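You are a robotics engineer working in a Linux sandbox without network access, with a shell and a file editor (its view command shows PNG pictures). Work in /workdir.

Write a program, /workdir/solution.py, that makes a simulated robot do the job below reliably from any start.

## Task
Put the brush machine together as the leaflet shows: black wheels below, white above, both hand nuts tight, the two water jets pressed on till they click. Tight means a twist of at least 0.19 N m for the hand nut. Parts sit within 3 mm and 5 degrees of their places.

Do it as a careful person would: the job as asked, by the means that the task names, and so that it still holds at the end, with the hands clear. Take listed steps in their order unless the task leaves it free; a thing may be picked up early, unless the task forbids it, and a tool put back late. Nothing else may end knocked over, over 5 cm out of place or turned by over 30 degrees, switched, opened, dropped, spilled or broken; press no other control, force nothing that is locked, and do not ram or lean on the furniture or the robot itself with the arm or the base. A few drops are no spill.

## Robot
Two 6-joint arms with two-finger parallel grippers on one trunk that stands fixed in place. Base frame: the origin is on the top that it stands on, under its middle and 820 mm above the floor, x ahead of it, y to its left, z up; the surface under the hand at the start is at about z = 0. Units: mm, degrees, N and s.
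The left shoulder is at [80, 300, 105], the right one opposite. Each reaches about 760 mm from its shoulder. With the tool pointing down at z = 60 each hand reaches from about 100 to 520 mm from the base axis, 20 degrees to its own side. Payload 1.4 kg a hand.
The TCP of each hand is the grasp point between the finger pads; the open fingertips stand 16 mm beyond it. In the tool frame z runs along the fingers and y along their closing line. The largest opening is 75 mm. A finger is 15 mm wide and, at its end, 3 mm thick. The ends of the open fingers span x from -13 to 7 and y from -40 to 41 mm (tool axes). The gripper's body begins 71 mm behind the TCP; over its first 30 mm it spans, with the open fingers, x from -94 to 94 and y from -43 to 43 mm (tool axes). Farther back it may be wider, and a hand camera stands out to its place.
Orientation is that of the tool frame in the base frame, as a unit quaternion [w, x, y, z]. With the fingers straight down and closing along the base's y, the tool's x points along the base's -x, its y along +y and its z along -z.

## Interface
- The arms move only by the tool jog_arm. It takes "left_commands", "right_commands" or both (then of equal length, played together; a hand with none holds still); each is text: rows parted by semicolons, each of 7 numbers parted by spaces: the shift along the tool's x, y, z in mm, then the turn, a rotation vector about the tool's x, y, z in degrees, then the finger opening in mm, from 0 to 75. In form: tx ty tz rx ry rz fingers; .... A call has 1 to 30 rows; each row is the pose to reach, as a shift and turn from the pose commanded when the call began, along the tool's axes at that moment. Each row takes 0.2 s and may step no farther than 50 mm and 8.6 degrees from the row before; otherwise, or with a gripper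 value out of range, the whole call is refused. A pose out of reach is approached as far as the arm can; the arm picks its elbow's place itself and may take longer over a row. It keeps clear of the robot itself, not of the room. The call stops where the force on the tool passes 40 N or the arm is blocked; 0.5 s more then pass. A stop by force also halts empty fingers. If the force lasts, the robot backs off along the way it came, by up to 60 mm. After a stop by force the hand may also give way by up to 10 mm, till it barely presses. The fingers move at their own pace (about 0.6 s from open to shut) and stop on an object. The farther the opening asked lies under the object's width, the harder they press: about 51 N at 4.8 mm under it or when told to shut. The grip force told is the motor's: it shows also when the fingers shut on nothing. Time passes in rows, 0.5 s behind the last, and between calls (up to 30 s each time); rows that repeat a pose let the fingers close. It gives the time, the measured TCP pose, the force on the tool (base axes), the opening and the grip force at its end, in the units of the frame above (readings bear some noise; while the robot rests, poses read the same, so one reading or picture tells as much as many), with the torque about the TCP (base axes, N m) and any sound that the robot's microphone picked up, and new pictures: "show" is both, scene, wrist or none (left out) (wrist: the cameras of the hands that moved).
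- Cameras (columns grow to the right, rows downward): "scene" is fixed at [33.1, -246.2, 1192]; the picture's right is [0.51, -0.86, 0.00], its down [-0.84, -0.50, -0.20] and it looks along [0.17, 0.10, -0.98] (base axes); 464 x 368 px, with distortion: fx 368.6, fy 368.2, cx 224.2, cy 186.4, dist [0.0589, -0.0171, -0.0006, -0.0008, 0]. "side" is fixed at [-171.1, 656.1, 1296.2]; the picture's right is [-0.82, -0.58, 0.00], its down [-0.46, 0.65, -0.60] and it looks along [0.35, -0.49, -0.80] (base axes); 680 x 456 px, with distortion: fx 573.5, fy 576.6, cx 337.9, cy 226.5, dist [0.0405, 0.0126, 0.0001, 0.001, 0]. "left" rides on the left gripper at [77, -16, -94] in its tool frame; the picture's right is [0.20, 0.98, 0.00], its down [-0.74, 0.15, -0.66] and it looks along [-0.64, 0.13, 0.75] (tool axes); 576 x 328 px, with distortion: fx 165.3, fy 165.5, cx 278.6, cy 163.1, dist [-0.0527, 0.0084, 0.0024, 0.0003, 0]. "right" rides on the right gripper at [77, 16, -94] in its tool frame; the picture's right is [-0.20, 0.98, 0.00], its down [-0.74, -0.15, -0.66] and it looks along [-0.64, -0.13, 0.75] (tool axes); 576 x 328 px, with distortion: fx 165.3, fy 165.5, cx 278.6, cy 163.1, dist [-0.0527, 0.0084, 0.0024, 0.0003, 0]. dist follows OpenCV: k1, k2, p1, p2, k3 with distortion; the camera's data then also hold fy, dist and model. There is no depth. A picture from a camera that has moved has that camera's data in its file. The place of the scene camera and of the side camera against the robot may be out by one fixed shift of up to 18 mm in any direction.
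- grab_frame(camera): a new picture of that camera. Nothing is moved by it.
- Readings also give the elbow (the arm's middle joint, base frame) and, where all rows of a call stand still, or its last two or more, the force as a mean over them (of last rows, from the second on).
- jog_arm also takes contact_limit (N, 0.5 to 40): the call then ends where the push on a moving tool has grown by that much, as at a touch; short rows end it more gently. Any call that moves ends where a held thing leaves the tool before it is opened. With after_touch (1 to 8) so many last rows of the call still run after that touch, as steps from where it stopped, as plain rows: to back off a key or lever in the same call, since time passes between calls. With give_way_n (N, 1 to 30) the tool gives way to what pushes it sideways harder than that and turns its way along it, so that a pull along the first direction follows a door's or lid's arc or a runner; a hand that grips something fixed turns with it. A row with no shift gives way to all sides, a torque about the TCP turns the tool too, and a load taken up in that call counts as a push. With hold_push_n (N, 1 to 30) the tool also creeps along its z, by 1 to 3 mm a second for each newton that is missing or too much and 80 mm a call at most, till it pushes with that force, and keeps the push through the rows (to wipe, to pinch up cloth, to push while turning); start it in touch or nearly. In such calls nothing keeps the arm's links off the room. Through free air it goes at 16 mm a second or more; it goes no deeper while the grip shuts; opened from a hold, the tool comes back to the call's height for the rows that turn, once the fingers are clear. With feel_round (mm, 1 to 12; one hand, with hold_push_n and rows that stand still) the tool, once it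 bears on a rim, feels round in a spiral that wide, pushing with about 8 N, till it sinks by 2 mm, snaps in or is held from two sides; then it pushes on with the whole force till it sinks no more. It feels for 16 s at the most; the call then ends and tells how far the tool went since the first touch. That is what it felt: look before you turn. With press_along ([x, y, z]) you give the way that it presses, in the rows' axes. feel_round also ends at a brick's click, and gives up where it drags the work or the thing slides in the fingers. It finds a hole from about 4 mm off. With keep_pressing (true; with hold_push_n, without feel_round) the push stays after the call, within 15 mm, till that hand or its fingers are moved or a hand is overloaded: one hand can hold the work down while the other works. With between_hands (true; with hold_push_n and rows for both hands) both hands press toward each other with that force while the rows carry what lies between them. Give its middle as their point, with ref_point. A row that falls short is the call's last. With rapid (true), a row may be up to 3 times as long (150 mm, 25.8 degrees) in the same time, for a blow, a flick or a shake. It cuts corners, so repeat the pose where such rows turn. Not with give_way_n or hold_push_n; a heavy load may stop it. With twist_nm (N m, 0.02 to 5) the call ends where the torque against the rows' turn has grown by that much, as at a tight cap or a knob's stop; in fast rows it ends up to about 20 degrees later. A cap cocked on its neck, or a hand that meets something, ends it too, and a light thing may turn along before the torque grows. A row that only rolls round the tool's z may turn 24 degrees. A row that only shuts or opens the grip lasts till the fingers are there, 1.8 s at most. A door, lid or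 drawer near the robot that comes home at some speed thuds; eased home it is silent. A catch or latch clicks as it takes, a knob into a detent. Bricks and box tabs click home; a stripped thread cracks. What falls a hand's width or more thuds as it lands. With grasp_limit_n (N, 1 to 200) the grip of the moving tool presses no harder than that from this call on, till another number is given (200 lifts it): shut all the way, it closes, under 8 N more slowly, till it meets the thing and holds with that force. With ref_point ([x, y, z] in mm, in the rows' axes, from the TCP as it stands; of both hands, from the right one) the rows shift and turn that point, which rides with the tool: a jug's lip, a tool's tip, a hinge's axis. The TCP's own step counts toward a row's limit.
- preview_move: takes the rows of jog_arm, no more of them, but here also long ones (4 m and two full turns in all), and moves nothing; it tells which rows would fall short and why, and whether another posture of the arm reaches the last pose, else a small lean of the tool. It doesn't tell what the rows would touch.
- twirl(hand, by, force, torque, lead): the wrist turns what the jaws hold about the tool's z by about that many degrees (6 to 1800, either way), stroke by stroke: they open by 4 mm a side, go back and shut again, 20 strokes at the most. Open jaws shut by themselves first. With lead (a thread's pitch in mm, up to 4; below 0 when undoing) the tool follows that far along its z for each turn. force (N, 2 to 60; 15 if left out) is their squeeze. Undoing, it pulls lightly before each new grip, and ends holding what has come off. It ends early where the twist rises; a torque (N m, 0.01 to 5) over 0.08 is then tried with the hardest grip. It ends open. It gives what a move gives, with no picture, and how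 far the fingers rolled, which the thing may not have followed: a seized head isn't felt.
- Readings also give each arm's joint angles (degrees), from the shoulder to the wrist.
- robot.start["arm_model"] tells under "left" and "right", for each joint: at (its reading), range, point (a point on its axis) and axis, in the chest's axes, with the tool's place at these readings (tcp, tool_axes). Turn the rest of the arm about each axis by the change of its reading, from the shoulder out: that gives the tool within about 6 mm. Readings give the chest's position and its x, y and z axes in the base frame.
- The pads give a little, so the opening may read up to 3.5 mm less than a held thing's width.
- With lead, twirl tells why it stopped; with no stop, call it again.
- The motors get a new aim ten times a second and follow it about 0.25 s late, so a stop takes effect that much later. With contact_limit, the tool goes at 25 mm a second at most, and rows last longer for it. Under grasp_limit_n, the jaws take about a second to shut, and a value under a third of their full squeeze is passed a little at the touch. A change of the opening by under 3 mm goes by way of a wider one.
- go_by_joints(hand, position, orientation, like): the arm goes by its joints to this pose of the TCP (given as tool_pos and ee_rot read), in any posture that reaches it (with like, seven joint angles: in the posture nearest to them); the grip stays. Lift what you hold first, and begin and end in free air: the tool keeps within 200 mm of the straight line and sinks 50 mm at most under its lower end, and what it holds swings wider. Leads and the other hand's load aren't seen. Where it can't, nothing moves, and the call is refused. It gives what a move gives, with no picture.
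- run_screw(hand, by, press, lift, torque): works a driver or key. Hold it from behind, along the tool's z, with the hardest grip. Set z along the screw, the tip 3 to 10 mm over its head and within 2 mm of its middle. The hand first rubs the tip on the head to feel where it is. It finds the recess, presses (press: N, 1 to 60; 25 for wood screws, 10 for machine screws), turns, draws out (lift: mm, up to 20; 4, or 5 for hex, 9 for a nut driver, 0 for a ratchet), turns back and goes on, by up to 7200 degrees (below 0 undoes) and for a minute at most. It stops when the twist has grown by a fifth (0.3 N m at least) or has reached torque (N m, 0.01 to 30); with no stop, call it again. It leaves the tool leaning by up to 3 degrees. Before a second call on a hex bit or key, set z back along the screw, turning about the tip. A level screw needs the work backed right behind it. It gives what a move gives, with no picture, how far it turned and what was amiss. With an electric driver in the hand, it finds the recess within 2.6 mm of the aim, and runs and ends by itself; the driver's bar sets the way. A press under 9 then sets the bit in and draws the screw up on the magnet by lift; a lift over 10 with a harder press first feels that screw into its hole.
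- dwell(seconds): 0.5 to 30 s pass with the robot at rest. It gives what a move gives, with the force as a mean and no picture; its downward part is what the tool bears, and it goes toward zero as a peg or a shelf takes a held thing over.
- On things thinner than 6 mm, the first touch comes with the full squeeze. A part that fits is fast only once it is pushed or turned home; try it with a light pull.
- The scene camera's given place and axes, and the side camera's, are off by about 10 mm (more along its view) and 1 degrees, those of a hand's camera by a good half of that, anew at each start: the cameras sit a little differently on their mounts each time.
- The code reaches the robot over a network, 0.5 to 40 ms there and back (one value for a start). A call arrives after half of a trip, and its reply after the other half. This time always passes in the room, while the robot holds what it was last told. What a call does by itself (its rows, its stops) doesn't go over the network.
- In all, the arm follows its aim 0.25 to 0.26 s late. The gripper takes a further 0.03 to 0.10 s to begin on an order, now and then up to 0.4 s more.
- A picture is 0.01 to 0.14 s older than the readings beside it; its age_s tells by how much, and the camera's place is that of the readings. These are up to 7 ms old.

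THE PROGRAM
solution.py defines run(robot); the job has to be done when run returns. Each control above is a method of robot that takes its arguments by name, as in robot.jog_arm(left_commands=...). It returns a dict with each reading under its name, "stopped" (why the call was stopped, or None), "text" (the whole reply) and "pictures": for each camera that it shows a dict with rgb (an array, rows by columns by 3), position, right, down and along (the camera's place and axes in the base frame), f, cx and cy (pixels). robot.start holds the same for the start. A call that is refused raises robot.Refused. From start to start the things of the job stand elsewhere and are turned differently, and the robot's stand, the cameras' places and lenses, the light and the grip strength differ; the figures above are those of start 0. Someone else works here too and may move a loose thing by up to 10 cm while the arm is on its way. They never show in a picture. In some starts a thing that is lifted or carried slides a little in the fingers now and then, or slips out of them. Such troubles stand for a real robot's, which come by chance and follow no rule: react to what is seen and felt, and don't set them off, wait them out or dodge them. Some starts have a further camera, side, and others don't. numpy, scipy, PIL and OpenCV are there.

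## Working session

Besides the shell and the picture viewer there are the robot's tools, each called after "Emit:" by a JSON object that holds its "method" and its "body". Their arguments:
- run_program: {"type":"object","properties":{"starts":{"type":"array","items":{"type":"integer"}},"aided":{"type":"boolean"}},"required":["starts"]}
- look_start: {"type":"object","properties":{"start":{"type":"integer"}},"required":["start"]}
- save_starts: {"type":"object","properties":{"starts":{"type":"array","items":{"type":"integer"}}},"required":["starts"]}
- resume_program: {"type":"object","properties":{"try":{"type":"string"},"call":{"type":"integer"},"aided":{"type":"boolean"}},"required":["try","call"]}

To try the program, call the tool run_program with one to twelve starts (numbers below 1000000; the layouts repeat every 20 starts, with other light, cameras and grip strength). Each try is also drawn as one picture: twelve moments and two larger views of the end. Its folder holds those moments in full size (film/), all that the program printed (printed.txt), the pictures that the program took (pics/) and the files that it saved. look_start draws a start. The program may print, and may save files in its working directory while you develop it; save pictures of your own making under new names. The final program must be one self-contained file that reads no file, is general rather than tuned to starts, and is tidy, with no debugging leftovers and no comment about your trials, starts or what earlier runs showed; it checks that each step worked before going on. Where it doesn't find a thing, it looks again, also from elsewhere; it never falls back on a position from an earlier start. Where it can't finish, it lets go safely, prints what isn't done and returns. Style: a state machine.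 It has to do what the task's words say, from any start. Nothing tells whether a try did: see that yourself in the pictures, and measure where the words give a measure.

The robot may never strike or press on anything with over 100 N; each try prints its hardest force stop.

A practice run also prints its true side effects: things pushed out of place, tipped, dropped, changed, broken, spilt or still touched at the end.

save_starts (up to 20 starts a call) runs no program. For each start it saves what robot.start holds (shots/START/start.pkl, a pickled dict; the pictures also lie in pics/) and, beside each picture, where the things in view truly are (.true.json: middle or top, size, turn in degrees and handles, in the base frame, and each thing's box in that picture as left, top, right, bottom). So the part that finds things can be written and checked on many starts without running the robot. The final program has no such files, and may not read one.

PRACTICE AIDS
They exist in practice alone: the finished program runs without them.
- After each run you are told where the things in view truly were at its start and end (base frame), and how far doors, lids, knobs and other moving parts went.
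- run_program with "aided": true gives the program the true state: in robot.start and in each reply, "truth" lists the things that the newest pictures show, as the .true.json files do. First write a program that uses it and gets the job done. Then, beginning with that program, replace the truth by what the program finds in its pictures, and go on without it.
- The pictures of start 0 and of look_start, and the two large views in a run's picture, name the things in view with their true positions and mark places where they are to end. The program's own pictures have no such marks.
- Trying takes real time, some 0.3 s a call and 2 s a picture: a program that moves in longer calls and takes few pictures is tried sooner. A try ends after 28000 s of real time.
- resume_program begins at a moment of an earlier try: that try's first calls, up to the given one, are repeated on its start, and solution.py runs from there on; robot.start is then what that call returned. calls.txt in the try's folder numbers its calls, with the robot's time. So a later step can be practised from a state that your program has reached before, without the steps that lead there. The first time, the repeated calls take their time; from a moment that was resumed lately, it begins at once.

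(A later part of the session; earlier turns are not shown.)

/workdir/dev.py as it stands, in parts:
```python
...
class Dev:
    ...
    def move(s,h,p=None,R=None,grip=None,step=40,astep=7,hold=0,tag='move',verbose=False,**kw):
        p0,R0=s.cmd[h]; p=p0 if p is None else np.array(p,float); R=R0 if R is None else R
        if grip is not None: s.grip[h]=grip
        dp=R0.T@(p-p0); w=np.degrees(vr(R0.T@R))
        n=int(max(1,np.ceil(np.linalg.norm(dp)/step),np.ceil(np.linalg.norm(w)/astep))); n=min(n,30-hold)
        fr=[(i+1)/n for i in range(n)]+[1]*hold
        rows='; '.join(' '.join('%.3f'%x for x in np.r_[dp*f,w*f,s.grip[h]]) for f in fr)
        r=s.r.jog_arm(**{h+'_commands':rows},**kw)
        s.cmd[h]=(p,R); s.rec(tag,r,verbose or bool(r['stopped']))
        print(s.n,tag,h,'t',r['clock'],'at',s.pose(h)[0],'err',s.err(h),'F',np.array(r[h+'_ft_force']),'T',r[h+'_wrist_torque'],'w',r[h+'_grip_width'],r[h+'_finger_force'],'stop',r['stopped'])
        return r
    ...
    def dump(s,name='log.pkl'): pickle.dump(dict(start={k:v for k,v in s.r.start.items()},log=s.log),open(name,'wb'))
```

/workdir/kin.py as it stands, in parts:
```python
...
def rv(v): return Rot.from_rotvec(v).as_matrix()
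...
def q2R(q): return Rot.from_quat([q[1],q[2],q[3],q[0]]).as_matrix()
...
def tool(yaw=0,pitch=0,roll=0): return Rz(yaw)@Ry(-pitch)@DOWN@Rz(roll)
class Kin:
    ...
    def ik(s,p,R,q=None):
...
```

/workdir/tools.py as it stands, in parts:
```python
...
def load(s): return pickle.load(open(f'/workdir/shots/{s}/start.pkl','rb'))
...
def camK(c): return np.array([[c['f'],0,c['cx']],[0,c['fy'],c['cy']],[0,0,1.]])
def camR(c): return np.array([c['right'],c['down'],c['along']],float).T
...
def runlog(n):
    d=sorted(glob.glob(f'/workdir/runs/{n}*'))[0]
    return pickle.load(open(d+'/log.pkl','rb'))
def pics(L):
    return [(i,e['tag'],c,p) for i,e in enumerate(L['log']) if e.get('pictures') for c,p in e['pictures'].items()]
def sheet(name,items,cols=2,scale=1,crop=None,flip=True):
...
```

Emit:
{"method": "run_program", "body": {"starts": [0]}}

```text
start 0: the program ran to its end; ended at 145 s after 177 calls; force stops 0; side effects: none; picture: runs/003_start0/film.png
truly, at the start (base frame, mm): brush machine base middle [354.0, -166.0, 113.0], turned -90.0 degrees; splash pan middle [478.0, 343.0, 21.0], turned -89.0 degrees; sole brush middle [424.0, -361.0, 30.0], turned -90.0 degrees; splash guard middle [519.0, -466.0, 70.0], turned -90.0 degrees; black brush wheel middle [363.0, 406.0, 29.0], turned -89.0 degrees; spacer ring middle [280.0, 405.0, 19.0], turned -89.0 degrees; white brush wheel middle [429.0, -449.0, 29.0], turned -90.0 degrees; clamp disc middle [331.0, -376.0, 17.0], turned -90.0 degrees; black brush wheel middle [366.0, 286.0, 29.0], turned -89.0 degrees; spacer ring middle [281.0, 335.0, 19.0], turned -89.0 degrees; white brush wheel middle [429.0, -554.0, 29.0], turned -90.0 degrees; clamp disc middle [331.0, -456.0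, 17.0], turned -90.0 degrees; hand nut middle [267.0, -476.0, 23.0], turned -90.0 degrees; water jet middle [282.0, 270.0, 27.0], turned -89.0 degrees; hand nut middle [267.0, -556.0, 23.0], turned -90.0 degrees; water jet middle [283.0, 215.0, 27.0], turned -89.0 degrees
truly, at the end (base frame, mm): brush machine base middle [354.0, -166.0, 113.0], turned -90.0 degrees; splash pan middle [478.0, 343.0, 21.0], turned -89.0 degrees; sole brush middle [424.0, -361.0, 30.0], turned -90.0 degrees; splash guard middle [519.0, -466.0, 70.0], turned -90.0 degrees; black brush wheel middle [363.0, 406.0, 29.0], turned -89.0 degrees; spacer ring middle [280.0, 405.0, 19.0], turned -89.0 degrees; white brush wheel middle [429.0, -449.0, 29.0], turned -90.0 degrees; clamp disc middle [331.0, -376.0, 17.0], turned -90.0 degrees; black brush wheel middle [366.0, 286.0, 29.0], turned -89.0 degrees; spacer ring middle [281.0, 335.0, 19.0], turned -89.0 degrees; white brush wheel middle [429.0, -554.0, 29.0], turned -90.0 degrees; clamp disc middle [331.0, -456.0, 17.0], turned -90.0 degrees; hand nut middle [267.0, -476.0, 23.0], turned -90.0 degrees; water jet middle [282.0, 270.0, 27.0], turned -89.0 degrees; hand nut middle [267.0, -556.0, 23.0], turned -90.0 degrees; water jet middle [283.0, 215.0, 27.0], turned -89.0 degrees
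[0.01, -0.05, -0.02] w 74.9 0.1 stop None
161 c2 right t 132.9 at [ 352.4 -237.6  261.1] err [ 2.4 -1.6 -0.9 -0.2 -0.  -0.4] F [-1.6 -1.3 -3. ] T [-0.03, -0.04, 0.0] w 74.9 0.1 stop None
162 c2 right t 133.7 at [ 351.3 -237.8  262.6] err [ 1.3 -1.8 -1.4 -0.3 -0.  -0.5] F [-3.  -1.9 -4.8] T [0.0, -0.11, -0.03] w 74.9 0.1 stop None
163 c2 right t 134.4 at [ 350.8 -238.   264.5] err [ 0.8 -2.  -1.5 -0.2 -0.2 -0.4] F [-3.  -1.5 -5.4] T [-0.03, -0.1, -0.02] w 74.9 0.0 stop None
164 c2 right t 135.1 at [ 350.2 -238.   267. ] err [ 0.2 -2.  -1.  -0.2 -0.3 -0.4] F [-3.4 -1.4 -4.9] T [0.01, -0.06, -0.01] w 74.9 0.0 stop None
165 c2 right t 135.8 at [ 350.4 -238.1  269.6] err [ 0.4 -2.1 -0.4 -0.  -0.5 -0.4] F [-3.4 -2.4 -5. ] T [-0.02, -0.11, -0.03] w 74.9 0.1 stop None
166 c2 right t 136.6 at [ 350.  -238.   271.3] err [ 0.  -2.  -0.7 -0.2 -0.4 -0.4] F [-2.1 -0.6 -5.9] T [0.04, -0.08, -0.03] w 74.9 0.0 stop None
167 c2 right t 137.3 at [ 349.9 -237.9  273.7] err [-0.1 -1.9 -0.3 -0.  -0.5 -0.4] F [-3.8 -1.8 -6.2] T [-0.01, -0.09, -0.03] w 74.9 0.1 stop None
168 c2 right t 138.0 at [ 349.7 -238.2  273.6] err [-0.3 -2.2  1.6 -0.  -0.4 -0.4] F [-1.9 -0.2 -2.5] T [-0.01, -0.02, -0.04] w 74.9 0.0 stop None
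169 c2 right t 138.8 at [ 349.7 -238.4  273.5] err [-0.3 -2.4  3.5 -0.  -0.4 -0.4] F [0.3 1.  2.7] T [-0.01, 0.05, -0.01] w 74.9 0.1 stop None
170 c2 right t 139.5 at [ 349.7 -238.4  273.2] err [-0.3 -2.4  5.2 -0.  -0.4 -0.4] F [0.8 0.9 4. ] T [-0.06, 0.03, -0.02] w 74.9 0.2 stop None
171 c2 right t 140.2 at [ 348.5 -238.5  268.4] err [-1.5 -2.5  2.4 -0.4  0.4 -0.4] F [ 1.4 -0.4  3.3] T [-0.09, 0.1, -0.02] w 74.9 0.1 stop None
172 c2 right t 140.9 at [ 348.9 -238.3  264.9] err [-1.1 -2.3  0.9 -0.4  0.8 -0.3] F [2.2 0.5 3.7] T [-0.05, 0.1, -0.02] w 74.9 0.1 stop None
173 c2 right t 141.7 at [ 349.5 -238.1  262.9] err [-0.5 -2.1  0.9 -0.4  0.9 -0.5] F [2.4 1.  3.2] T [-0.02, 0.03, 0.0] w 74.9 0.1 stop None
174 c2 right t 142.4 at [ 349.6 -238.   259.2] err [-0.4 -2.  -0.8 -0.4  1.2 -0.3] F [4.1 0.5 4.9] T [-0.06, 0.06, -0.03] w 74.9 0.0 stop None
175 c2 right t 143.1 at [ 350.3 -237.8  257. ] err [ 0.3 -1.8 -1.  -0.5  1.4 -0.4] F [3.9 0.4 3.9] T [-0.09, 0.04, -0.01] w 74.9 0.1 stop None
176 c2 right t 143.8 at [ 349.8 -237.9  254.8] err [-0.2 -1.9 -1.2 -0.5  1.4 -0.4] F [3.5 0.  4.6] T [-0.07, 0.07, -0.02] w 74.9 0.1 stop None
177 c2 right t 144.6 at [ 350.1 -238.1  255. ] err [ 0.1 -2.1 -5.  -0.4  1.2 -0.3] F [-0.2  0.2 -3.6] T [-0.05, -0.01, 0.01] w 74.9 0.0 stop None
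```

```bash
cd /workdir; ls runs
```

```text
002_start0
003_start0
```

```bash
cd /workdir; python3 -c "import matplotlib; print(matplotlib.__version__)"; python3 -c "
from tools import *; from kin import *
np.set_printoptions(precision=2,suppress=True,linewidth=200)
L=runlog('003'); K=Kin(L['start'],'right'); h='right'
rows={}
for i,e in enumerate(L['log']):
    q=np.array(e[h+'_joint angles'])[[0,1,3,4,5,6]]
    qc,_=K.ik(*e['cmd'][h],q)
    qm,_=K.ik(np.array(e[h+'_tool_pos']),q2R(e[h+'_ee_rot']),q)
    if i==2: q0=qc
    if 2<=i<7: print(e['tag'],qm-qc)
    if e['tag'][0]=='j':
        j=int(e['tag'][1]); rows.setdefault(j,[]).append((qc[j]-q0[j],qm[j]-q0[j],q[j]-q0[j]))
    if e['tag'] in('c0','c1'): print(e['tag'],e['cmd'][h][0]-[350,-236,260],np.array(e[h+'_tool_pos'])-[350,-236,260],qc-q0,q-qc)
for j,r in rows.items():
    r=np.array(r); print('j',j); print(r[:,0]); print(r[:,2])
"
```

```text
move [-0.32 -0.62  1.2   0.5  -0.87 -0.86]
dwell [-0.28 -0.54  1.06  0.6  -0.55 -0.56]
dwell [-0.26 -0.59  1.08  0.51 -0.52 -0.54]
dwell [-0.25 -0.52  0.91  0.51 -0.5  -0.54]
j0 [-0.51 -0.51  0.9   0.51 -0.48 -0.5 ]
c0 [2. 0. 0.] [ 0.5  1.  -1.1] [-0.1   0.4  -0.36 -0.05 -0.05 -0.09] [ 0.12 -0.06  0.15  0.18 -0.29 -0.21]
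c0 [4. 0. 0.] [ 0.8  1.  -1.1] [-0.2   0.81 -0.72 -0.09 -0.1  -0.18] [ 0.22 -0.46  0.51  0.23 -0.24 -0.12]
c0 [6. 0. 0.] [ 1.8  0.7 -1.8] [-0.3   1.21 -1.08 -0.13 -0.15 -0.26] [ 0.22 -0.57  0.77  0.27 -0.2  -0.04]
c0 [8. 0. 0.] [ 3.1  0.2 -2.2] [-0.39  1.62 -1.46 -0.17 -0.2  -0.34] [ 0.21 -0.68  0.85  0.31 -0.15  0.04]
c0 [10.  0.  0.] [ 4.5  0.5 -2.3] [-0.49  2.03 -1.84 -0.2  -0.24 -0.42] [ 0.2  -0.79  1.03  0.34 -0.1   0.12]
c0 [12.  0.  0.] [ 7.8  1.2 -1.5] [-0.58  2.44 -2.22 -0.23 -0.29 -0.5 ] [ 0.3  -0.5   0.61  0.37 -0.05  0.1 ]
c0 [14.  0.  0.] [ 9.6  1.3 -1.5] [-0.67  2.86 -2.61 -0.26 -0.34 -0.58] [ 0.39 -0.51  0.7   0.4  -0.01  0.18]
c0 [12.  0.  0.] [ 9.6  1.6 -1.3] [-0.58  2.44 -2.22 -0.23 -0.29 -0.5 ] [ 0.4  -0.1   0.31  0.37 -0.05  0.2 ]
c0 [10.  0.  0.] [ 9.5  1.5 -1.2] [-0.49  2.03 -1.84 -0.2  -0.24 -0.42] [ 0.2   0.31 -0.07  0.34 -0.1   0.12]
c0 [8. 0. 0.] [ 9.4  1.8 -1.1] [-0.39  1.62 -1.46 -0.17 -0.19 -0.34] [ 0.21  0.72 -0.45  0.31 -0.15  0.04]
c0 [6. 0. 0.] [ 9.   2.4 -1.3] [-0.3   1.21 -1.09 -0.13 -0.15 -0.26] [ 0.21  1.03 -0.82  0.27 -0.2  -0.04]
c0 [4. 0. 0.] [ 8.7  1.8 -0.7] [-0.2   0.81 -0.72 -0.09 -0.1  -0.17] [ 0.02  1.33 -1.19  0.23 -0.25 -0.13]
c0 [2. 0. 0.] [6.8 2.  0.2] [-0.1   0.4  -0.36 -0.05 -0.05 -0.09] [ 0.02  1.34 -1.25  0.19 -0.29 -0.21]
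c0 [0. 0. 0.] [ 4.9  1.6 -0.1] [ 0. -0.  0. -0.  0. -0.] [-0.08  1.24 -1.21  0.14 -0.35 -0.3 ]
c0 [-2.  0.  0.] [3.6 1.3 0.6] [ 0.1  -0.4   0.35  0.05  0.05  0.09] [-0.19  1.24 -1.36  0.09 -0.4  -0.39]
c0 [-4.  0.  0.] [1.6 0.7 1. ] [ 0.21 -0.8   0.7   0.1   0.1   0.18] [-0.29  1.24 -1.31  0.13 -0.45 -0.48]
c0 [0. 0. 0.] [1.9 0.  0.8] [-0. -0.  0. -0. -0. -0.] [-0.18  0.44 -0.61  0.14 -0.34 -0.3 ]
c1 [0. 2. 0.] [1.4 0.9 0.8] [ 0.44  0.09 -0.08 -0.    0.22  0.38] [-0.42  0.35 -0.52  0.14 -0.56 -0.68]
c1 [0. 4. 0.] [1.1 3.3 0.9] [ 0.88  0.2  -0.18  0.    0.44  0.77] [-0.47  0.24 -0.43  0.13 -0.79 -0.66]
c1 [0. 6. 0.] [0.6 5.6 0.7] [ 1.32  0.3  -0.27  0.01  0.66  1.15] [-0.51  0.14 -0.34  0.13 -0.81 -0.65]
c1 [0. 8. 0.] [0.2 7.7 1.1] [ 1.76  0.41 -0.37  0.01  0.88  1.53] [-0.44  0.03 -0.34  0.13 -0.82 -0.62]
c1 [ 0. 10.  0.] [0.  8.5 0.8] [ 2.19  0.52 -0.48  0.02  1.1   1.9 ] [-0.68 -0.08 -0.23  0.12 -0.94 -0.7 ]
c1 [ 0. 12.  0.] [-0.4 11.   0.8] [ 2.63  0.64 -0.58  0.03  1.31  2.28] [-0.51 -0.1  -0.13  0.11 -0.86 -0.68]
c1 [ 0. 14.  0.] [-0.9 13.3  1. ] [ 3.06  0.75 -0.69  0.04  1.53  2.65] [-0.44 -0.21 -0.02  0.1  -0.77 -0.65]
c1 [ 0. 12.  0.] [-0.8 12.9  1. ] [ 2.63  0.64 -0.58  0.03  1.31  2.28] [-0.11 -0.09 -0.13  0.11 -0.56 -0.18]
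c1 [ 0. 10.  0.] [-0.5 12.   1.1] [ 2.19  0.52 -0.48  0.02  1.09  1.9 ] [ 0.12  0.02 -0.23  0.12 -0.34  0.1 ]
c1 [0. 8. 0.] [-0.4 10.   1.1] [ 1.76  0.41 -0.38  0.02  0.88  1.53] [ 0.26  0.03 -0.33  0.12 -0.22  0.48]
c1 [0. 6. 0.] [0.2 8.9 1.1] [ 1.32  0.3  -0.28  0.01  0.66  1.15] [ 0.39  0.14 -0.43  0.13 -0.    0.85]
c1 [0. 4. 0.] [1.  5.6 1.2] [ 0.88  0.2  -0.18  0.    0.44  0.77] [ 0.23  0.24 -0.53  0.13  0.21  0.73]
c1 [0. 2. 0.] [1.4 2.7 1.1] [ 0.44  0.1  -0.09 -0.    0.22  0.39] [ 0.17  0.35 -0.62  0.14  0.43  0.72]
c1 [0. 0. 0.] [2.  0.7 1.1] [ 0. -0.  0. -0.  0.  0.] [ 0.21  0.44 -0.71  0.14  0.55  0.8 ]
c1 [ 0. -2.  0.] [ 2.2 -1.5  1. ] [-0.44 -0.09  0.08  0.   -0.22 -0.38] [ 0.26  0.53 -0.79  0.14  0.68  0.78]
c1 [ 0. -4.  0.] [ 2.6 -3.3  1.1] [-0.89 -0.18  0.16  0.   -0.44 -0.77] [ 0.31  0.62 -0.87  0.24  0.7   0.77]
c1 [0. 0. 0.] [ 2.4 -1.8  1. ] [-0. -0.  0.  0. -0. -0.] [-0.28  0.44 -0.71  0.24  0.26  0.  ]
j 0
[ 0.3  0.6  0.9  1.2  1.5  1.8  2.1  2.4  2.1  1.8  1.5  1.2  0.9  0.6  0.3 -0.  -0.3 -0.6 -0.9  0. ]
[-0.28  0.22  0.52  1.02  1.22  1.62  2.02  2.32  2.22  2.02  2.02  1.82  1.02  0.92  0.82  0.22  0.12  0.02 -0.68 -0.28]
j 1
[ 0.3  0.6  0.9  1.2  1.5  1.8  2.1  2.4  2.1  1.8  1.5  1.2  0.9  0.6  0.3 -0.  -0.3 -0.6 -0.9  0. ]
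[-0.46 -0.06  0.34  0.64  1.04  1.44  1.44  1.74  1.94  1.84  1.84  1.84  1.84  1.84  1.74  1.44  0.54  0.54  0.34  0.44]
j 2
[ 0.3  0.6  0.9  1.2  1.5  1.8  2.1  2.4  2.1  1.8  1.5  1.2  0.9  0.6  0.3 -0.  -0.3 -0.6 -0.9 -0. ]
[ 0.39  0.39  0.39  0.59  0.99  1.09  1.89  1.99  1.99  1.99  1.99  1.99  1.59  1.39  0.99  0.59  0.49  0.09 -0.01  0.09]
j 3
[ 0.45  0.9   1.35  1.8   2.25  2.7   3.15  3.6   3.15  2.7   2.25  1.8   1.35  0.9   0.45  0.   -0.45 -0.9  -1.35  0.  ]
[0.44 0.44 0.54 1.04 1.44 1.84 2.54 3.04 3.04 3.04 3.04 2.94 2.84 2.24 2.04 1.44 0.94 0.74 0.14 0.14]
j 4
[ 0.45  0.9   1.35  1.8   2.25  2.7   3.15  3.6   3.15  2.7   2.25  1.8   1.35  0.9   0.45  0.   -0.45 -0.9  -1.35 -0.  ]
[-0.15  0.15  0.65  1.05  1.45  1.85  2.25  2.65  2.85  2.75  2.65  2.45  2.15  1.75  1.25  0.85  0.35 -0.15 -0.55 -0.55]
j 5
[ 0.45  0.9   1.35  1.8   2.25  2.7   3.15  3.6   3.15  2.7   2.25  1.8   1.35  0.9   0.45  0.   -0.45 -0.9  -1.35 -0.  ]
[-0.2  0.   0.4  0.9  1.3  1.7  2.2  2.7  2.9  2.8  2.7  2.6  2.   1.7  1.   0.9  0.3 -0.2 -0.4 -0.3]Traceback (most recent call last):
  File "<string>", line 1, in <module>
    import matplotlib; print(matplotlib.__version__)
    ^^^^^^^^^^^^^^^^^
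ModuleNotFoundError: No module named 'matplotlib'
```

```bash
cd /workdir; python3 -c "
from tools import *
L=runlog('002'); P=pics(L)
G={t:p['rgb'][::-1,::-1] for i,t,c,p in P}
def cr(t,x,y,w=90,h=110): return (t,G[t][y:y+h,x:x+w])
sheet('a.png',[cr('shaftL30',486,215),cr('shaftR45',85,218),cr('shaftR45',290,195),cr('nip',220,150),cr('base_from_left',380,190),cr('base_from_left',245,170),cr('base_from_left',310,160),cr('base25',330,155)],4,4.4,flip=False)
for s in [0,1,2,3]:
    p=load(s)['pictures']
    print([(c,p[c]['cx'],p[c]['cy'],p[c]['fy'],p[c]['dist']) for c in ('left','right')])
"
```

```text
[('left', 278.6, 163.1, 165.5, array([-0.0527,  0.0084,  0.0024,  0.0003,  0.    ])), ('right', 278.6, 163.1, 165.5, array([-0.0527,  0.0084,  0.0024,  0.0003,  0.    ]))]
[('left', 278.6, 163.1, 165.5, array([-0.0527,  0.0084,  0.0024,  0.0003,  0.    ])), ('right', 278.6, 163.1, 165.5, array([-0.0527,  0.0084,  0.0024,  0.0003,  0.    ]))]
[('left', 278.6, 163.1, 165.5, array([-0.0527,  0.0084,  0.0024,  0.0003,  0.    ])), ('right', 278.6, 163.1, 165.5, array([-0.0527,  0.0084,  0.0024,  0.0003,  0.    ]))]
[('left', 278.6, 163.1, 165.5, array([-0.0527,  0.0084,  0.0024,  0.0003,  0.    ])), ('right', 278.6, 163.1, 165.5, array([-0.0527,  0.0084,  0.0024,  0.0003,  0.    ]))]
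```

View /workdir/tmp/a.png

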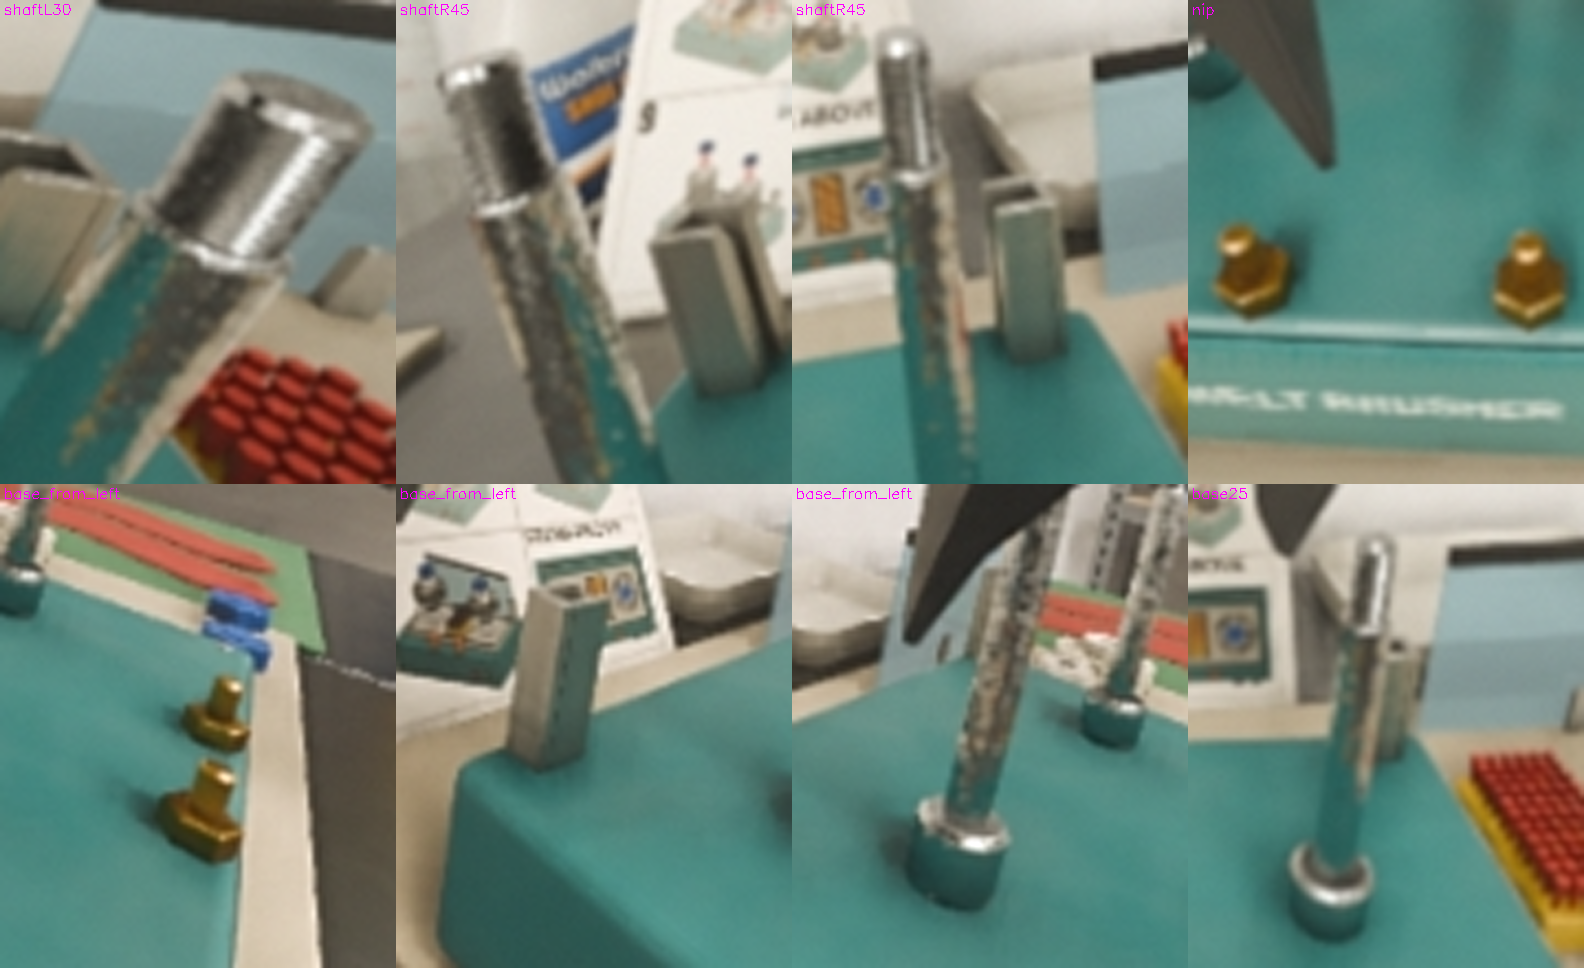

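```bash
cd /workdir; cat > ba0.py <<'EOF'
from tools import *; from kin import *
from scipy.optimize import least_squares
np.set_printoptions(precision=1,suppress=True,linewidth=200)
L=runlog('002'); G={t:p for i,t,c,p in pics(L)}; E={t:L['log'][i] for i,t,c,p in pics(L)}
obs={
'shaftR25':((0,0),dict(tipR=(445,291),colR=(451,404),tipL=(182,329),colL=(262,431),w1=(599,332),w2=(675,314),d1=(602,444),d2=(683,429),gTL=(496,254),gTR=(644,232))),
'shaftR45':((806,0),dict(tipR=(1247,285),tipL=(951,329),w1=(1443,379),w2=(1522,356),gTL=(1309,292),gTR=(1462,264))),
'base25':((0,459),dict(tipL=(330,701),tipR=(521,694),colL=(356,802),colR=(508,801),nipL=(387,885),nipR=(477,886),w1=(640,773),w2=(720,770),d1=(640,867),d2=(722,864),gTL=(545,697),gTR=(699,689),scrL=(268,897),scrR=(613,900))),
'nip':((0,918),dict(colL=(309,1140),colR=(466,1140),nipL=(323,1204),nipR=(415,1205),scrL=(216,1221),scrR=(551,1223),w1=(617,1138),w2=(687,1137),d1=(588,1213),d2=(660,1213),gTR=(700,1054),red=(475,1267))),
}
def pts(g):
    sx,sy,cz,nx,ny,nz,qx,qy,qz=g
    return dict(tipR=[sx,-166-sy,213],tipL=[sx,-166+sy,213],colR=[sx,-166-sy,cz],colL=[sx,-166+sy,cz],nipL=[nx,-166+ny,nz],nipR=[nx,-166-ny,nz],scrL=[qx,-166+qy,qz],scrR=[qx,-166-qy,qz],w1=[429,-449,46],w2=[429,-554,46],d1=[331,-376,21],d2=[331,-456,21],gTL=[519,-346,127],gTR=[519,-586,127])
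def proj(c,x,P):
    R=rv(x[3:])@camR(c); t=c['position']+x[:3]
    return cv2.projectPoints((np.array(P,float)-t)@R,np.zeros(3),np.zeros(3),camK(c),c['dist'])[0][:,0]
def f(x):
    P=pts(x[:9]); r=[]
    for i,(t,(o,d)) in enumerate(obs.items()):
        k=[n for n in d if n in P]
        uv=np.array([575,327])-((np.array([d[n] for n in k])-o+.5)/1.4-.5)
        r.append((proj(G[t],x[9+6*i:15+6*i],[P[n] for n in k])-uv).ravel())
    return np.concatenate(r)
s=least_squares(f,np.r_[357,75,95,283,32,95,280,130,80,np.zeros(6*len(obs))],loss='soft_l1')
print(s.x[:9],np.std(s.fun))
for i,t in enumerate(obs):
    x=s.x[9+6*i:15+6*i]; tcp=np.array(E[t]['right_tool_pos']); c=G[t]['position']
    print(t,x[:3],np.degrees(x[3:]),'tcp err',x[:3]+c+rv(x[3:])@(tcp-c)-tcp)
EOF
python3 ba0.py
```

```text
[353.2  73.9 101.6 276.6  30.1 110.7 278.6 127.4  82.9] 0.925403652078574
shaftR25 [ 2.1 -0.7 -6.7] [0.1 0.2 3.4] tcp err [ 2.5  5.9 -7.1]
shaftR45 [ 3.3 -0.7 -6.3] [-1.   0.1  2.8] tcp err [ 3.9  4.9 -6.3]
base25 [ 2.9 -0.9 -7.8] [-0.4 -0.1  2.9] tcp err [ 2.7  4.4 -7.7]
nip [ 5.   1.  -1.6] [0.8 1.6 2.5] tcp err [ 2.6  6.1 -4.2]
```

```bash
cd /workdir; python3 -c "
from tools import *
it=[]
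for s in [1,3,4,7,8,9,10,12,13,15,17,18]:
    P=load(s)['pictures']
    it.append((s,P['left']['rgb'][0:230,160:440])); it.append((s,P['right']['rgb'][60:290,150:430]))
sheet('a.png',it,6,1)
"
```

```text
(no output)
```

View /workdir/tmp/a.png

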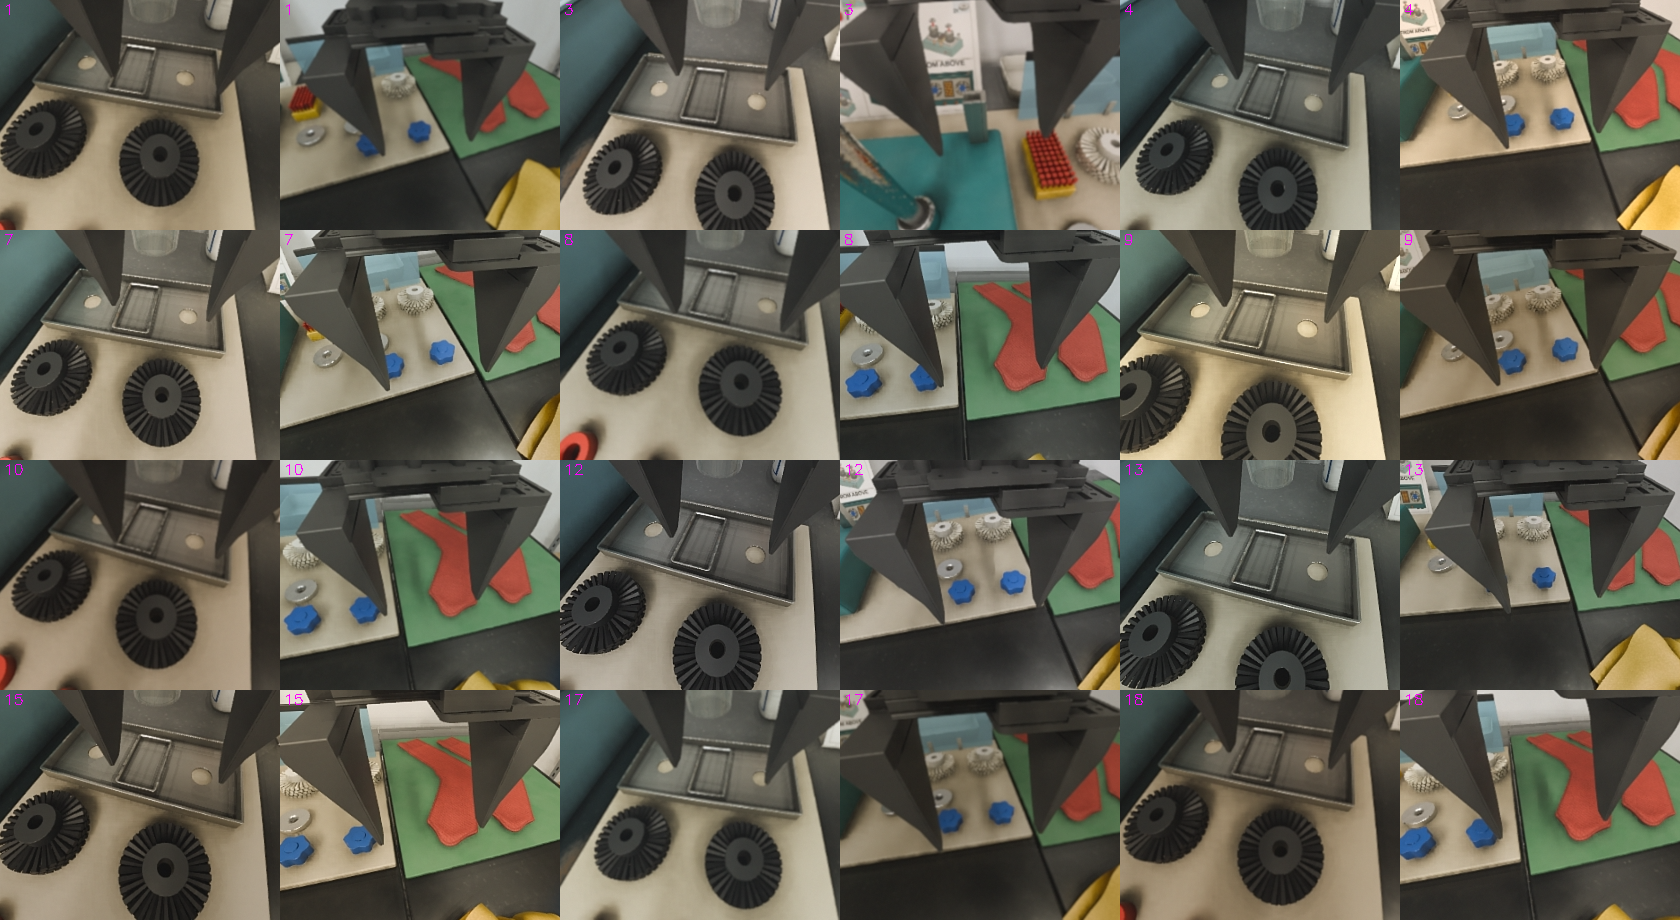

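```bash
cd /workdir; sed -i "s/^        print(s.n,tag,h/        if s.talk: print(s.n,tag,h/; s/^        s.n=0/        s.n=0; s.talk=False/" dev.py; sed -i "s/        s.cmd\[h\]=(p,R); s.rec(tag,r,verbose or bool(r\['stopped'\]))/        s.cmd[h]=(p,R); s.rec(tag,r,verbose)\n        if r['stopped']: s.cmd[h]=s.pose(h); print(tag,r['stopped'])/" dev.py
cat > exp3.py <<'EOF'
def run(robot):
    D=Dev(robot)
    try:
        def view(h,p,yaw,pitch,tag=None,roll=0,grip=None):
            R=tool(yaw,pitch,roll); q,m=D.K[h].ik(np.array(p,float),R,D.q(h))
            if m<0: print('unreachable',tag,p); return
            D.move(h,p,R,tag=tag or 'via',grip=grip,hold=2 if tag else 0,**(dict(show='wrist') if tag else {}))
        h='right'
        p=D.cmd[h][0]
        if p[0]>300: view(h,[410,-330,140],0,5)
        else: D.move(h,p+[0,0,30])
        view(h,[380,-420,230],0,35)
        for g in (75,45,20,0): view(h,[520,-420,330],0,65,'fr%d'%g,grip=g)
        view(h,[380,-420,230],0,35,'sv1',grip=75)
        view(h,[300,-460,150],-20,10,'sv2')
        view(h,[330,-480,90],-10,30,'sv3')
        view(h,[300,-470,75],-30,40,'sv4')
        view(h,[400,-400,130],0,25,'sv5')
        view(h,[330,-330,250],0,25,'b0')
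        view(h,[353,-240,255],10,30,'b1')
        view(h,[353,-240,255],45,35,'b2')
        view(h,[353,-240,255],-25,35,'b3')
        view(h,[270,-166,250],10,20,'b4')
        view(h,[353,-92,255],35,35,'b5')
        view(h,[353,-92,255],0,35,'b6')
        view(h,[353,-92,255],70,40,'b7')
        view(h,[270,-166,250],20,25,'b8')
        view(h,[260,-166,160],10,25,'b9')
        view(h,[250,-166,130],10,45,'b10')
        view(h,[240,-60,170],40,30,'b11')
        view(h,[300,60,130],55,30,'m1')
        view(h,[240,-60,170],40,30)
        view(h,[230,-300,170],0,20)
        h='left'
        view(h,[398,294,160],0,20)
        for g in (75,45,20,0): view(h,[520,200,350],0,65,'fl%d'%g,grip=g)
        view(h,[400,300,170],0,20,'lv1',grip=75)
        view(h,[300,320,140],0,5,'lv2')
        view(h,[455,335,90],0,25,'lv3')
        view(h,[340,300,90],0,35,'lv4')
        view(h,[275,280,75],0,35,'lv5')
        view(h,[300,240,100],30,30,'lv6')
        view(h,[330,80,150],-45,25,'lm1')
        view(h,[340,0,200],-70,35,'lb1')
        view(h,[320,-10,170],-60,45,'lb2')
    finally: D.dump()
EOF
cat kin.py dev.py exp3.py > solution.py
```

```text
(no output)
```

Emit:
{"method": "run_program", "body": {"starts": [1,4,10,14], "aided": true}}

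```text
start 1: the program ran to its end; ended at 72 s after 40 calls; force stops 0; side effects: none; picture: runs/004_start1/film.png
truly, at the start (base frame, mm): brush machine base middle [354.0, -166.0, 113.0], turned -90.0 degrees; splash pan middle [470.0, 346.0, 21.0], turned -87.0 degrees; sole brush middle [424.0, -361.0, 30.0], turned -90.0 degrees; splash guard middle [519.0, -466.0, 70.0], turned -90.0 degrees; black brush wheel middle [353.0, 405.0, 29.0], turned -87.0 degrees; spacer ring middle [270.0, 400.0, 19.0], turned -87.0 degrees; white brush wheel middle [429.0, -449.0, 29.0], turned -90.0 degrees; clamp disc middle [331.0, -376.0, 17.0], turned -90.0 degrees; black brush wheel middle [360.0, 285.0, 29.0], turned -87.0 degrees; spacer ring middle [273.0, 330.0, 19.0], turned -87.0 degrees; white brush wheel middle [429.0, -554.0, 29.0], turned -90.0 degrees; clamp disc middle [331.0, -456.0, 17.0], turned -90.0 degrees; hand nut middle [267.0, -476.0, 23.0], turned -90.0 degrees; water jet middle [277.0, 265.0, 27.0], turned -87.0 degrees; hand nut middle [267.0, -556.0, 23.0], turned -90.0 degrees; water jet middle [280.0, 210.0, 27.0], turned -87.0 degrees
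truly, at the end (base frame, mm): brush machine base middle [354.0, -166.0, 113.0], turned -90.0 degrees; splash pan middle [470.0, 346.0, 21.0], turned -87.0 degrees; sole brush middle [424.0, -361.0, 30.0], turned -90.0 degrees; splash guard middle [519.0, -466.0, 70.0], turned -90.0 degrees; black brush wheel middle [353.0, 405.0, 29.0], turned -87.0 degrees; spacer ring middle [270.0, 400.0, 19.0], turned -87.0 degrees; white brush wheel middle [429.0, -449.0, 29.0], turned -90.0 degrees; clamp disc middle [331.0, -376.0, 17.0], turned -90.0 degrees; black brush wheel middle [360.0, 285.0, 29.0], turned -87.0 degrees; spacer ring middle [273.0, 330.0, 19.0], turned -87.0 degrees; white brush wheel middle [429.0, -554.0, 29.0], turned -90.0 degrees; clamp disc middle [331.0, -456.0, 17.0], turned -90.0 degrees; hand nut middle [267.0, -476.0, 23.0], turned -90.0 degrees; water jet middle [277.0, 265.0, 27.0], turned -87.0 degrees; hand nut middle [267.0, -556.0, 23.0], turned -90.0 degrees; water jet middle [280.0, 210.0, 27.0], turned -87.0 degrees

start 4: the program ran to its end; ended at 73 s after 40 calls; force stops 0; side effects: none; picture: runs/004_start4/film.png
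truly, at the start (base frame, mm): brush machine base middle [354.0, -166.0, 113.0], turned -90.0 degrees; splash pan middle [443.0, 335.0, 21.0], turned -90.0 degrees; sole brush middle [424.0, -361.0, 30.0], turned -90.0 degrees; splash guard middle [519.0, -466.0, 70.0], turned -90.0 degrees; black brush wheel middle [331.0, 401.0, 29.0], turned -90.0 degrees; spacer ring middle [247.0, 401.0, 19.0], turned -90.0 degrees; white brush wheel middle [429.0, -449.0, 29.0], turned -90.0 degrees; clamp disc middle [331.0, -376.0, 17.0], turned -90.0 degrees; black brush wheel middle [330.0, 281.0, 29.0], turned -90.0 degrees; spacer ring middle [246.0, 331.0, 19.0], turned -90.0 degrees; white brush wheel middle [429.0, -554.0, 29.0], turned -90.0 degrees; clamp disc middle [331.0, -456.0, 17.0], turned -90.0 degrees; hand nut middle [267.0, -476.0, 23.0], turned -90.0 degrees; water jet middle [245.0, 266.0, 27.0], turned -90.0 degrees; hand nut middle [267.0, -556.0, 23.0], turned -90.0 degrees; water jet middle [245.0, 211.0, 27.0], turned -90.0 degrees
truly, at the end (base frame, mm): brush machine base middle [354.0, -166.0, 113.0], turned -90.0 degrees; splash pan middle [443.0, 335.0, 21.0], turned -90.0 degrees; sole brush middle [424.0, -361.0, 30.0], turned -90.0 degrees; splash guard middle [519.0, -466.0, 70.0], turned -90.0 degrees; black brush wheel middle [331.0, 401.0, 29.0], turned -90.0 degrees; spacer ring middle [247.0, 401.0, 19.0], turned -90.0 degrees; white brush wheel middle [429.0, -449.0, 29.0], turned -90.0 degrees; clamp disc middle [331.0, -376.0, 17.0], turned -90.0 degrees; black brush wheel middle [330.0, 281.0, 29.0], turned -90.0 degrees; spacer ring middle [246.0, 331.0, 19.0], turned -90.0 degrees; white brush wheel middle [429.0,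 -554.0, 29.0], turned -90.0 degrees; clamp disc middle [331.0, -456.0, 17.0], turned -90.0 degrees; hand nut middle [267.0, -476.0, 23.0], turned -90.0 degrees; water jet middle [245.0, 266.0, 27.0], turned -90.0 degrees; hand nut middle [267.0, -556.0, 23.0], turned -90.0 degrees; water jet middle [245.0, 211.0, 27.0], turned -90.0 degrees

start 10: the program ran to its end; ended at 73 s after 40 calls; force stops 0; side effects: none; picture: runs/004_start10/film.png
truly, at the start (base frame, mm): brush machine base middle [354.0, -166.0, 113.0], turned -90.0 degrees; splash pan middle [473.0, 339.0, 21.0], turned -93.0 degrees; sole brush middle [424.0, -361.0, 30.0], turned -90.0 degrees; splash guard middle [519.0, -466.0, 70.0], turned -90.0 degrees; black brush wheel middle [364.0, 410.0, 29.0], turned -93.0 degrees; spacer ring middle [280.0, 415.0, 19.0], turned -93.0 degrees; white brush wheel middle [429.0, -449.0, 29.0], turned -90.0 degrees; clamp disc middle [331.0, -376.0, 17.0], turned -90.0 degrees; black brush wheel middle [357.0, 290.0, 29.0], turned -93.0 degrees; spacer ring middle [276.0, 345.0, 19.0], turned -93.0 degrees; white brush wheel middle [429.0, -554.0, 29.0], turned -90.0 degrees; clamp disc middle [331.0, -456.0, 17.0], turned -90.0 degrees; hand nut middle [267.0, -476.0, 23.0], turned -90.0 degrees; water jet middle [273.0, 280.0, 27.0], turned -93.0 degrees; hand nut middle [267.0, -556.0, 23.0], turned -90.0 degrees; water jet middle [270.0, 225.0, 27.0], turned -93.0 degrees
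truly, at the end (base frame, mm): brush machine base middle [354.0, -166.0, 113.0], turned -90.0 degrees; splash pan middle [473.0, 339.0, 21.0], turned -93.0 degrees; sole brush middle [424.0, -361.0, 30.0], turned -90.0 degrees; splash guard middle [519.0, -466.0, 70.0], turned -90.0 degrees; black brush wheel middle [364.0, 410.0, 29.0], turned -93.0 degrees; spacer ring middle [280.0, 415.0, 19.0], turned -93.0 degrees; white brush wheel middle [429.0, -449.0, 29.0], turned -90.0 degrees; clamp disc middle [331.0, -376.0, 17.0], turned -90.0 degrees; black brush wheel middle [357.0, 290.0, 29.0], turned -93.0 degrees; spacer ring middle [276.0, 345.0, 19.0], turned -93.0 degrees; white brush wheel middle [429.0, -554.0, 29.0], turned -90.0 degrees; clamp disc middle [331.0, -456.0, 17.0], turned -90.0 degrees; hand nut middle [267.0, -476.0, 23.0], turned -90.0 degrees; water jet middle [273.0, 280.0, 27.0], turned -93.0 degrees; hand nut middle [267.0, -556.0, 23.0], turned -90.0 degrees; water jet middle [270.0, 225.0, 27.0], turned -93.0 degrees

start 14: the program ran to its end; ended at 72 s after 40 calls; force stops 0; side effects: none; picture: runs/004_start14/film.png
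truly, at the start (base frame, mm): brush machine base middle [354.0, -166.0, 113.0], turned -90.0 degrees; splash pan middle [440.0, 339.0, 21.0], turned -82.0 degrees; sole brush middle [424.0, -361.0, 30.0], turned -90.0 degrees; splash guard middle [519.0, -466.0, 70.0], turned -90.0 degrees; black brush wheel middle [319.0, 387.0, 29.0], turned -82.0 degrees; spacer ring middle [236.0, 375.0, 19.0], turned -82.0 degrees; white brush wheel middle [429.0, -449.0, 29.0], turned -90.0 degrees; clamp disc middle [331.0, -376.0, 17.0], turned -90.0 degrees; black brush wheel middle [336.0, 269.0, 29.0], turned -82.0 degrees; spacer ring middle [246.0, 306.0, 19.0], turned -82.0 degrees; white brush wheel middle [429.0, -554.0, 29.0], turned -90.0 degrees; clamp disc middle [331.0, -456.0, 17.0], turned -90.0 degrees; hand nut middle [267.0, -476.0, 23.0], turned -90.0 degrees; water jet middle [255.0, 242.0, 27.0], turned -82.0 degrees; hand nut middle [267.0, -556.0, 23.0], turned -90.0 degrees; water jet middle [263.0, 187.0, 27.0], turned -82.0 degrees
truly, at the end (base frame, mm): brush machine base middle [354.0, -167.0, 113.0], turned -90.0 degrees; splash pan middle [440.0, 339.0, 21.0], turned -82.0 degrees; sole brush middle [424.0, -362.0, 30.0], turned -90.0 degrees; splash guard middle [519.0, -467.0, 70.0], turned -90.0 degrees; black brush wheel middle [319.0, 387.0, 29.0], turned -82.0 degrees; spacer ring middle [236.0, 375.0, 19.0], turned -82.0 degrees; white brush wheel middle [429.0, -450.0, 29.0], turned -90.0 degrees; clamp disc middle [331.0, -377.0, 17.0], turned -90.0 degrees; black brush wheel middle [336.0, 269.0, 29.0], turned -82.0 degrees; spacer ring middle [246.0, 306.0, 19.0], turned -82.0 degrees; white brush wheel middle [429.0,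 -555.0, 29.0], turned -90.0 degrees; clamp disc middle [331.0, -457.0, 17.0], turned -90.0 degrees; hand nut middle [267.0, -477.0, 23.0], turned -90.0 degrees; water jet middle [255.0, 242.0, 27.0], turned -82.0 degrees; hand nut middle [267.0, -557.0, 23.0], turned -90.0 degrees; beige work board middle [389.0, -309.0, 21.0], turned -90.0 degrees
```

```bash
cd /workdir; ls runs; cat runs/00[4-7]*/printed.txt
```

```text
002_start0
003_start0
004_start1
004_start10
004_start14
004_start4
```

```bash
cd /workdir; python3 -c "
from tools import *
L=runlog('004_start4'); G={t:p['rgb'] for i,t,c,p in pics(L)}
g=lambda im:(255*(im/255.)**.55).astype(np.uint8)
it=[]
for t in ['fr75','fr20','fl75','fl0']:
    im=cv2.resize(g(G[t])[110:328,120:440],None,fx=2.5,fy=2.5,interpolation=cv2.INTER_CUBIC)
    for x in range(120,440,20): cv2.line(im,(int((x-120+.5)*2.5),0),(int((x-120+.5)*2.5),6),(255,0,0)); cv2.putText(im,str(x),(int((x-120)*2.5)-10,30),0,.35,(255,0,0))
    for y in range(120,328,20): cv2.line(im,(0,int((y-110+.5)*2.5)),(6,int((y-110+.5)*2.5)),(255,0,0)); cv2.putText(im,str(y),(8,int((y-110)*2.5)+4),0,.35,(255,0,0))
    it.append((t,im))
sheet('a.png',it,2,1,flip=False)
sheet('b.png',[(t,G[t][0:220,110:470]) for t in ['sv3','sv4','lv4','lv5']],2,2.2)
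print([(e['tag'],e['right_grip_width'],e['left_grip_width']) for e in L['log'] if e['tag'][0]=='f'])
"
```

```text
[('fr75', 74.9, 74.9), ('fr45', 45.0, 74.9), ('fr20', 20.1, 74.9), ('fr0', 0.2, 74.9), ('fl75', 74.8, 74.9), ('fl45', 74.8, 45.0), ('fl20', 74.8, 19.9), ('fl0', 74.8, 0.0)]
```

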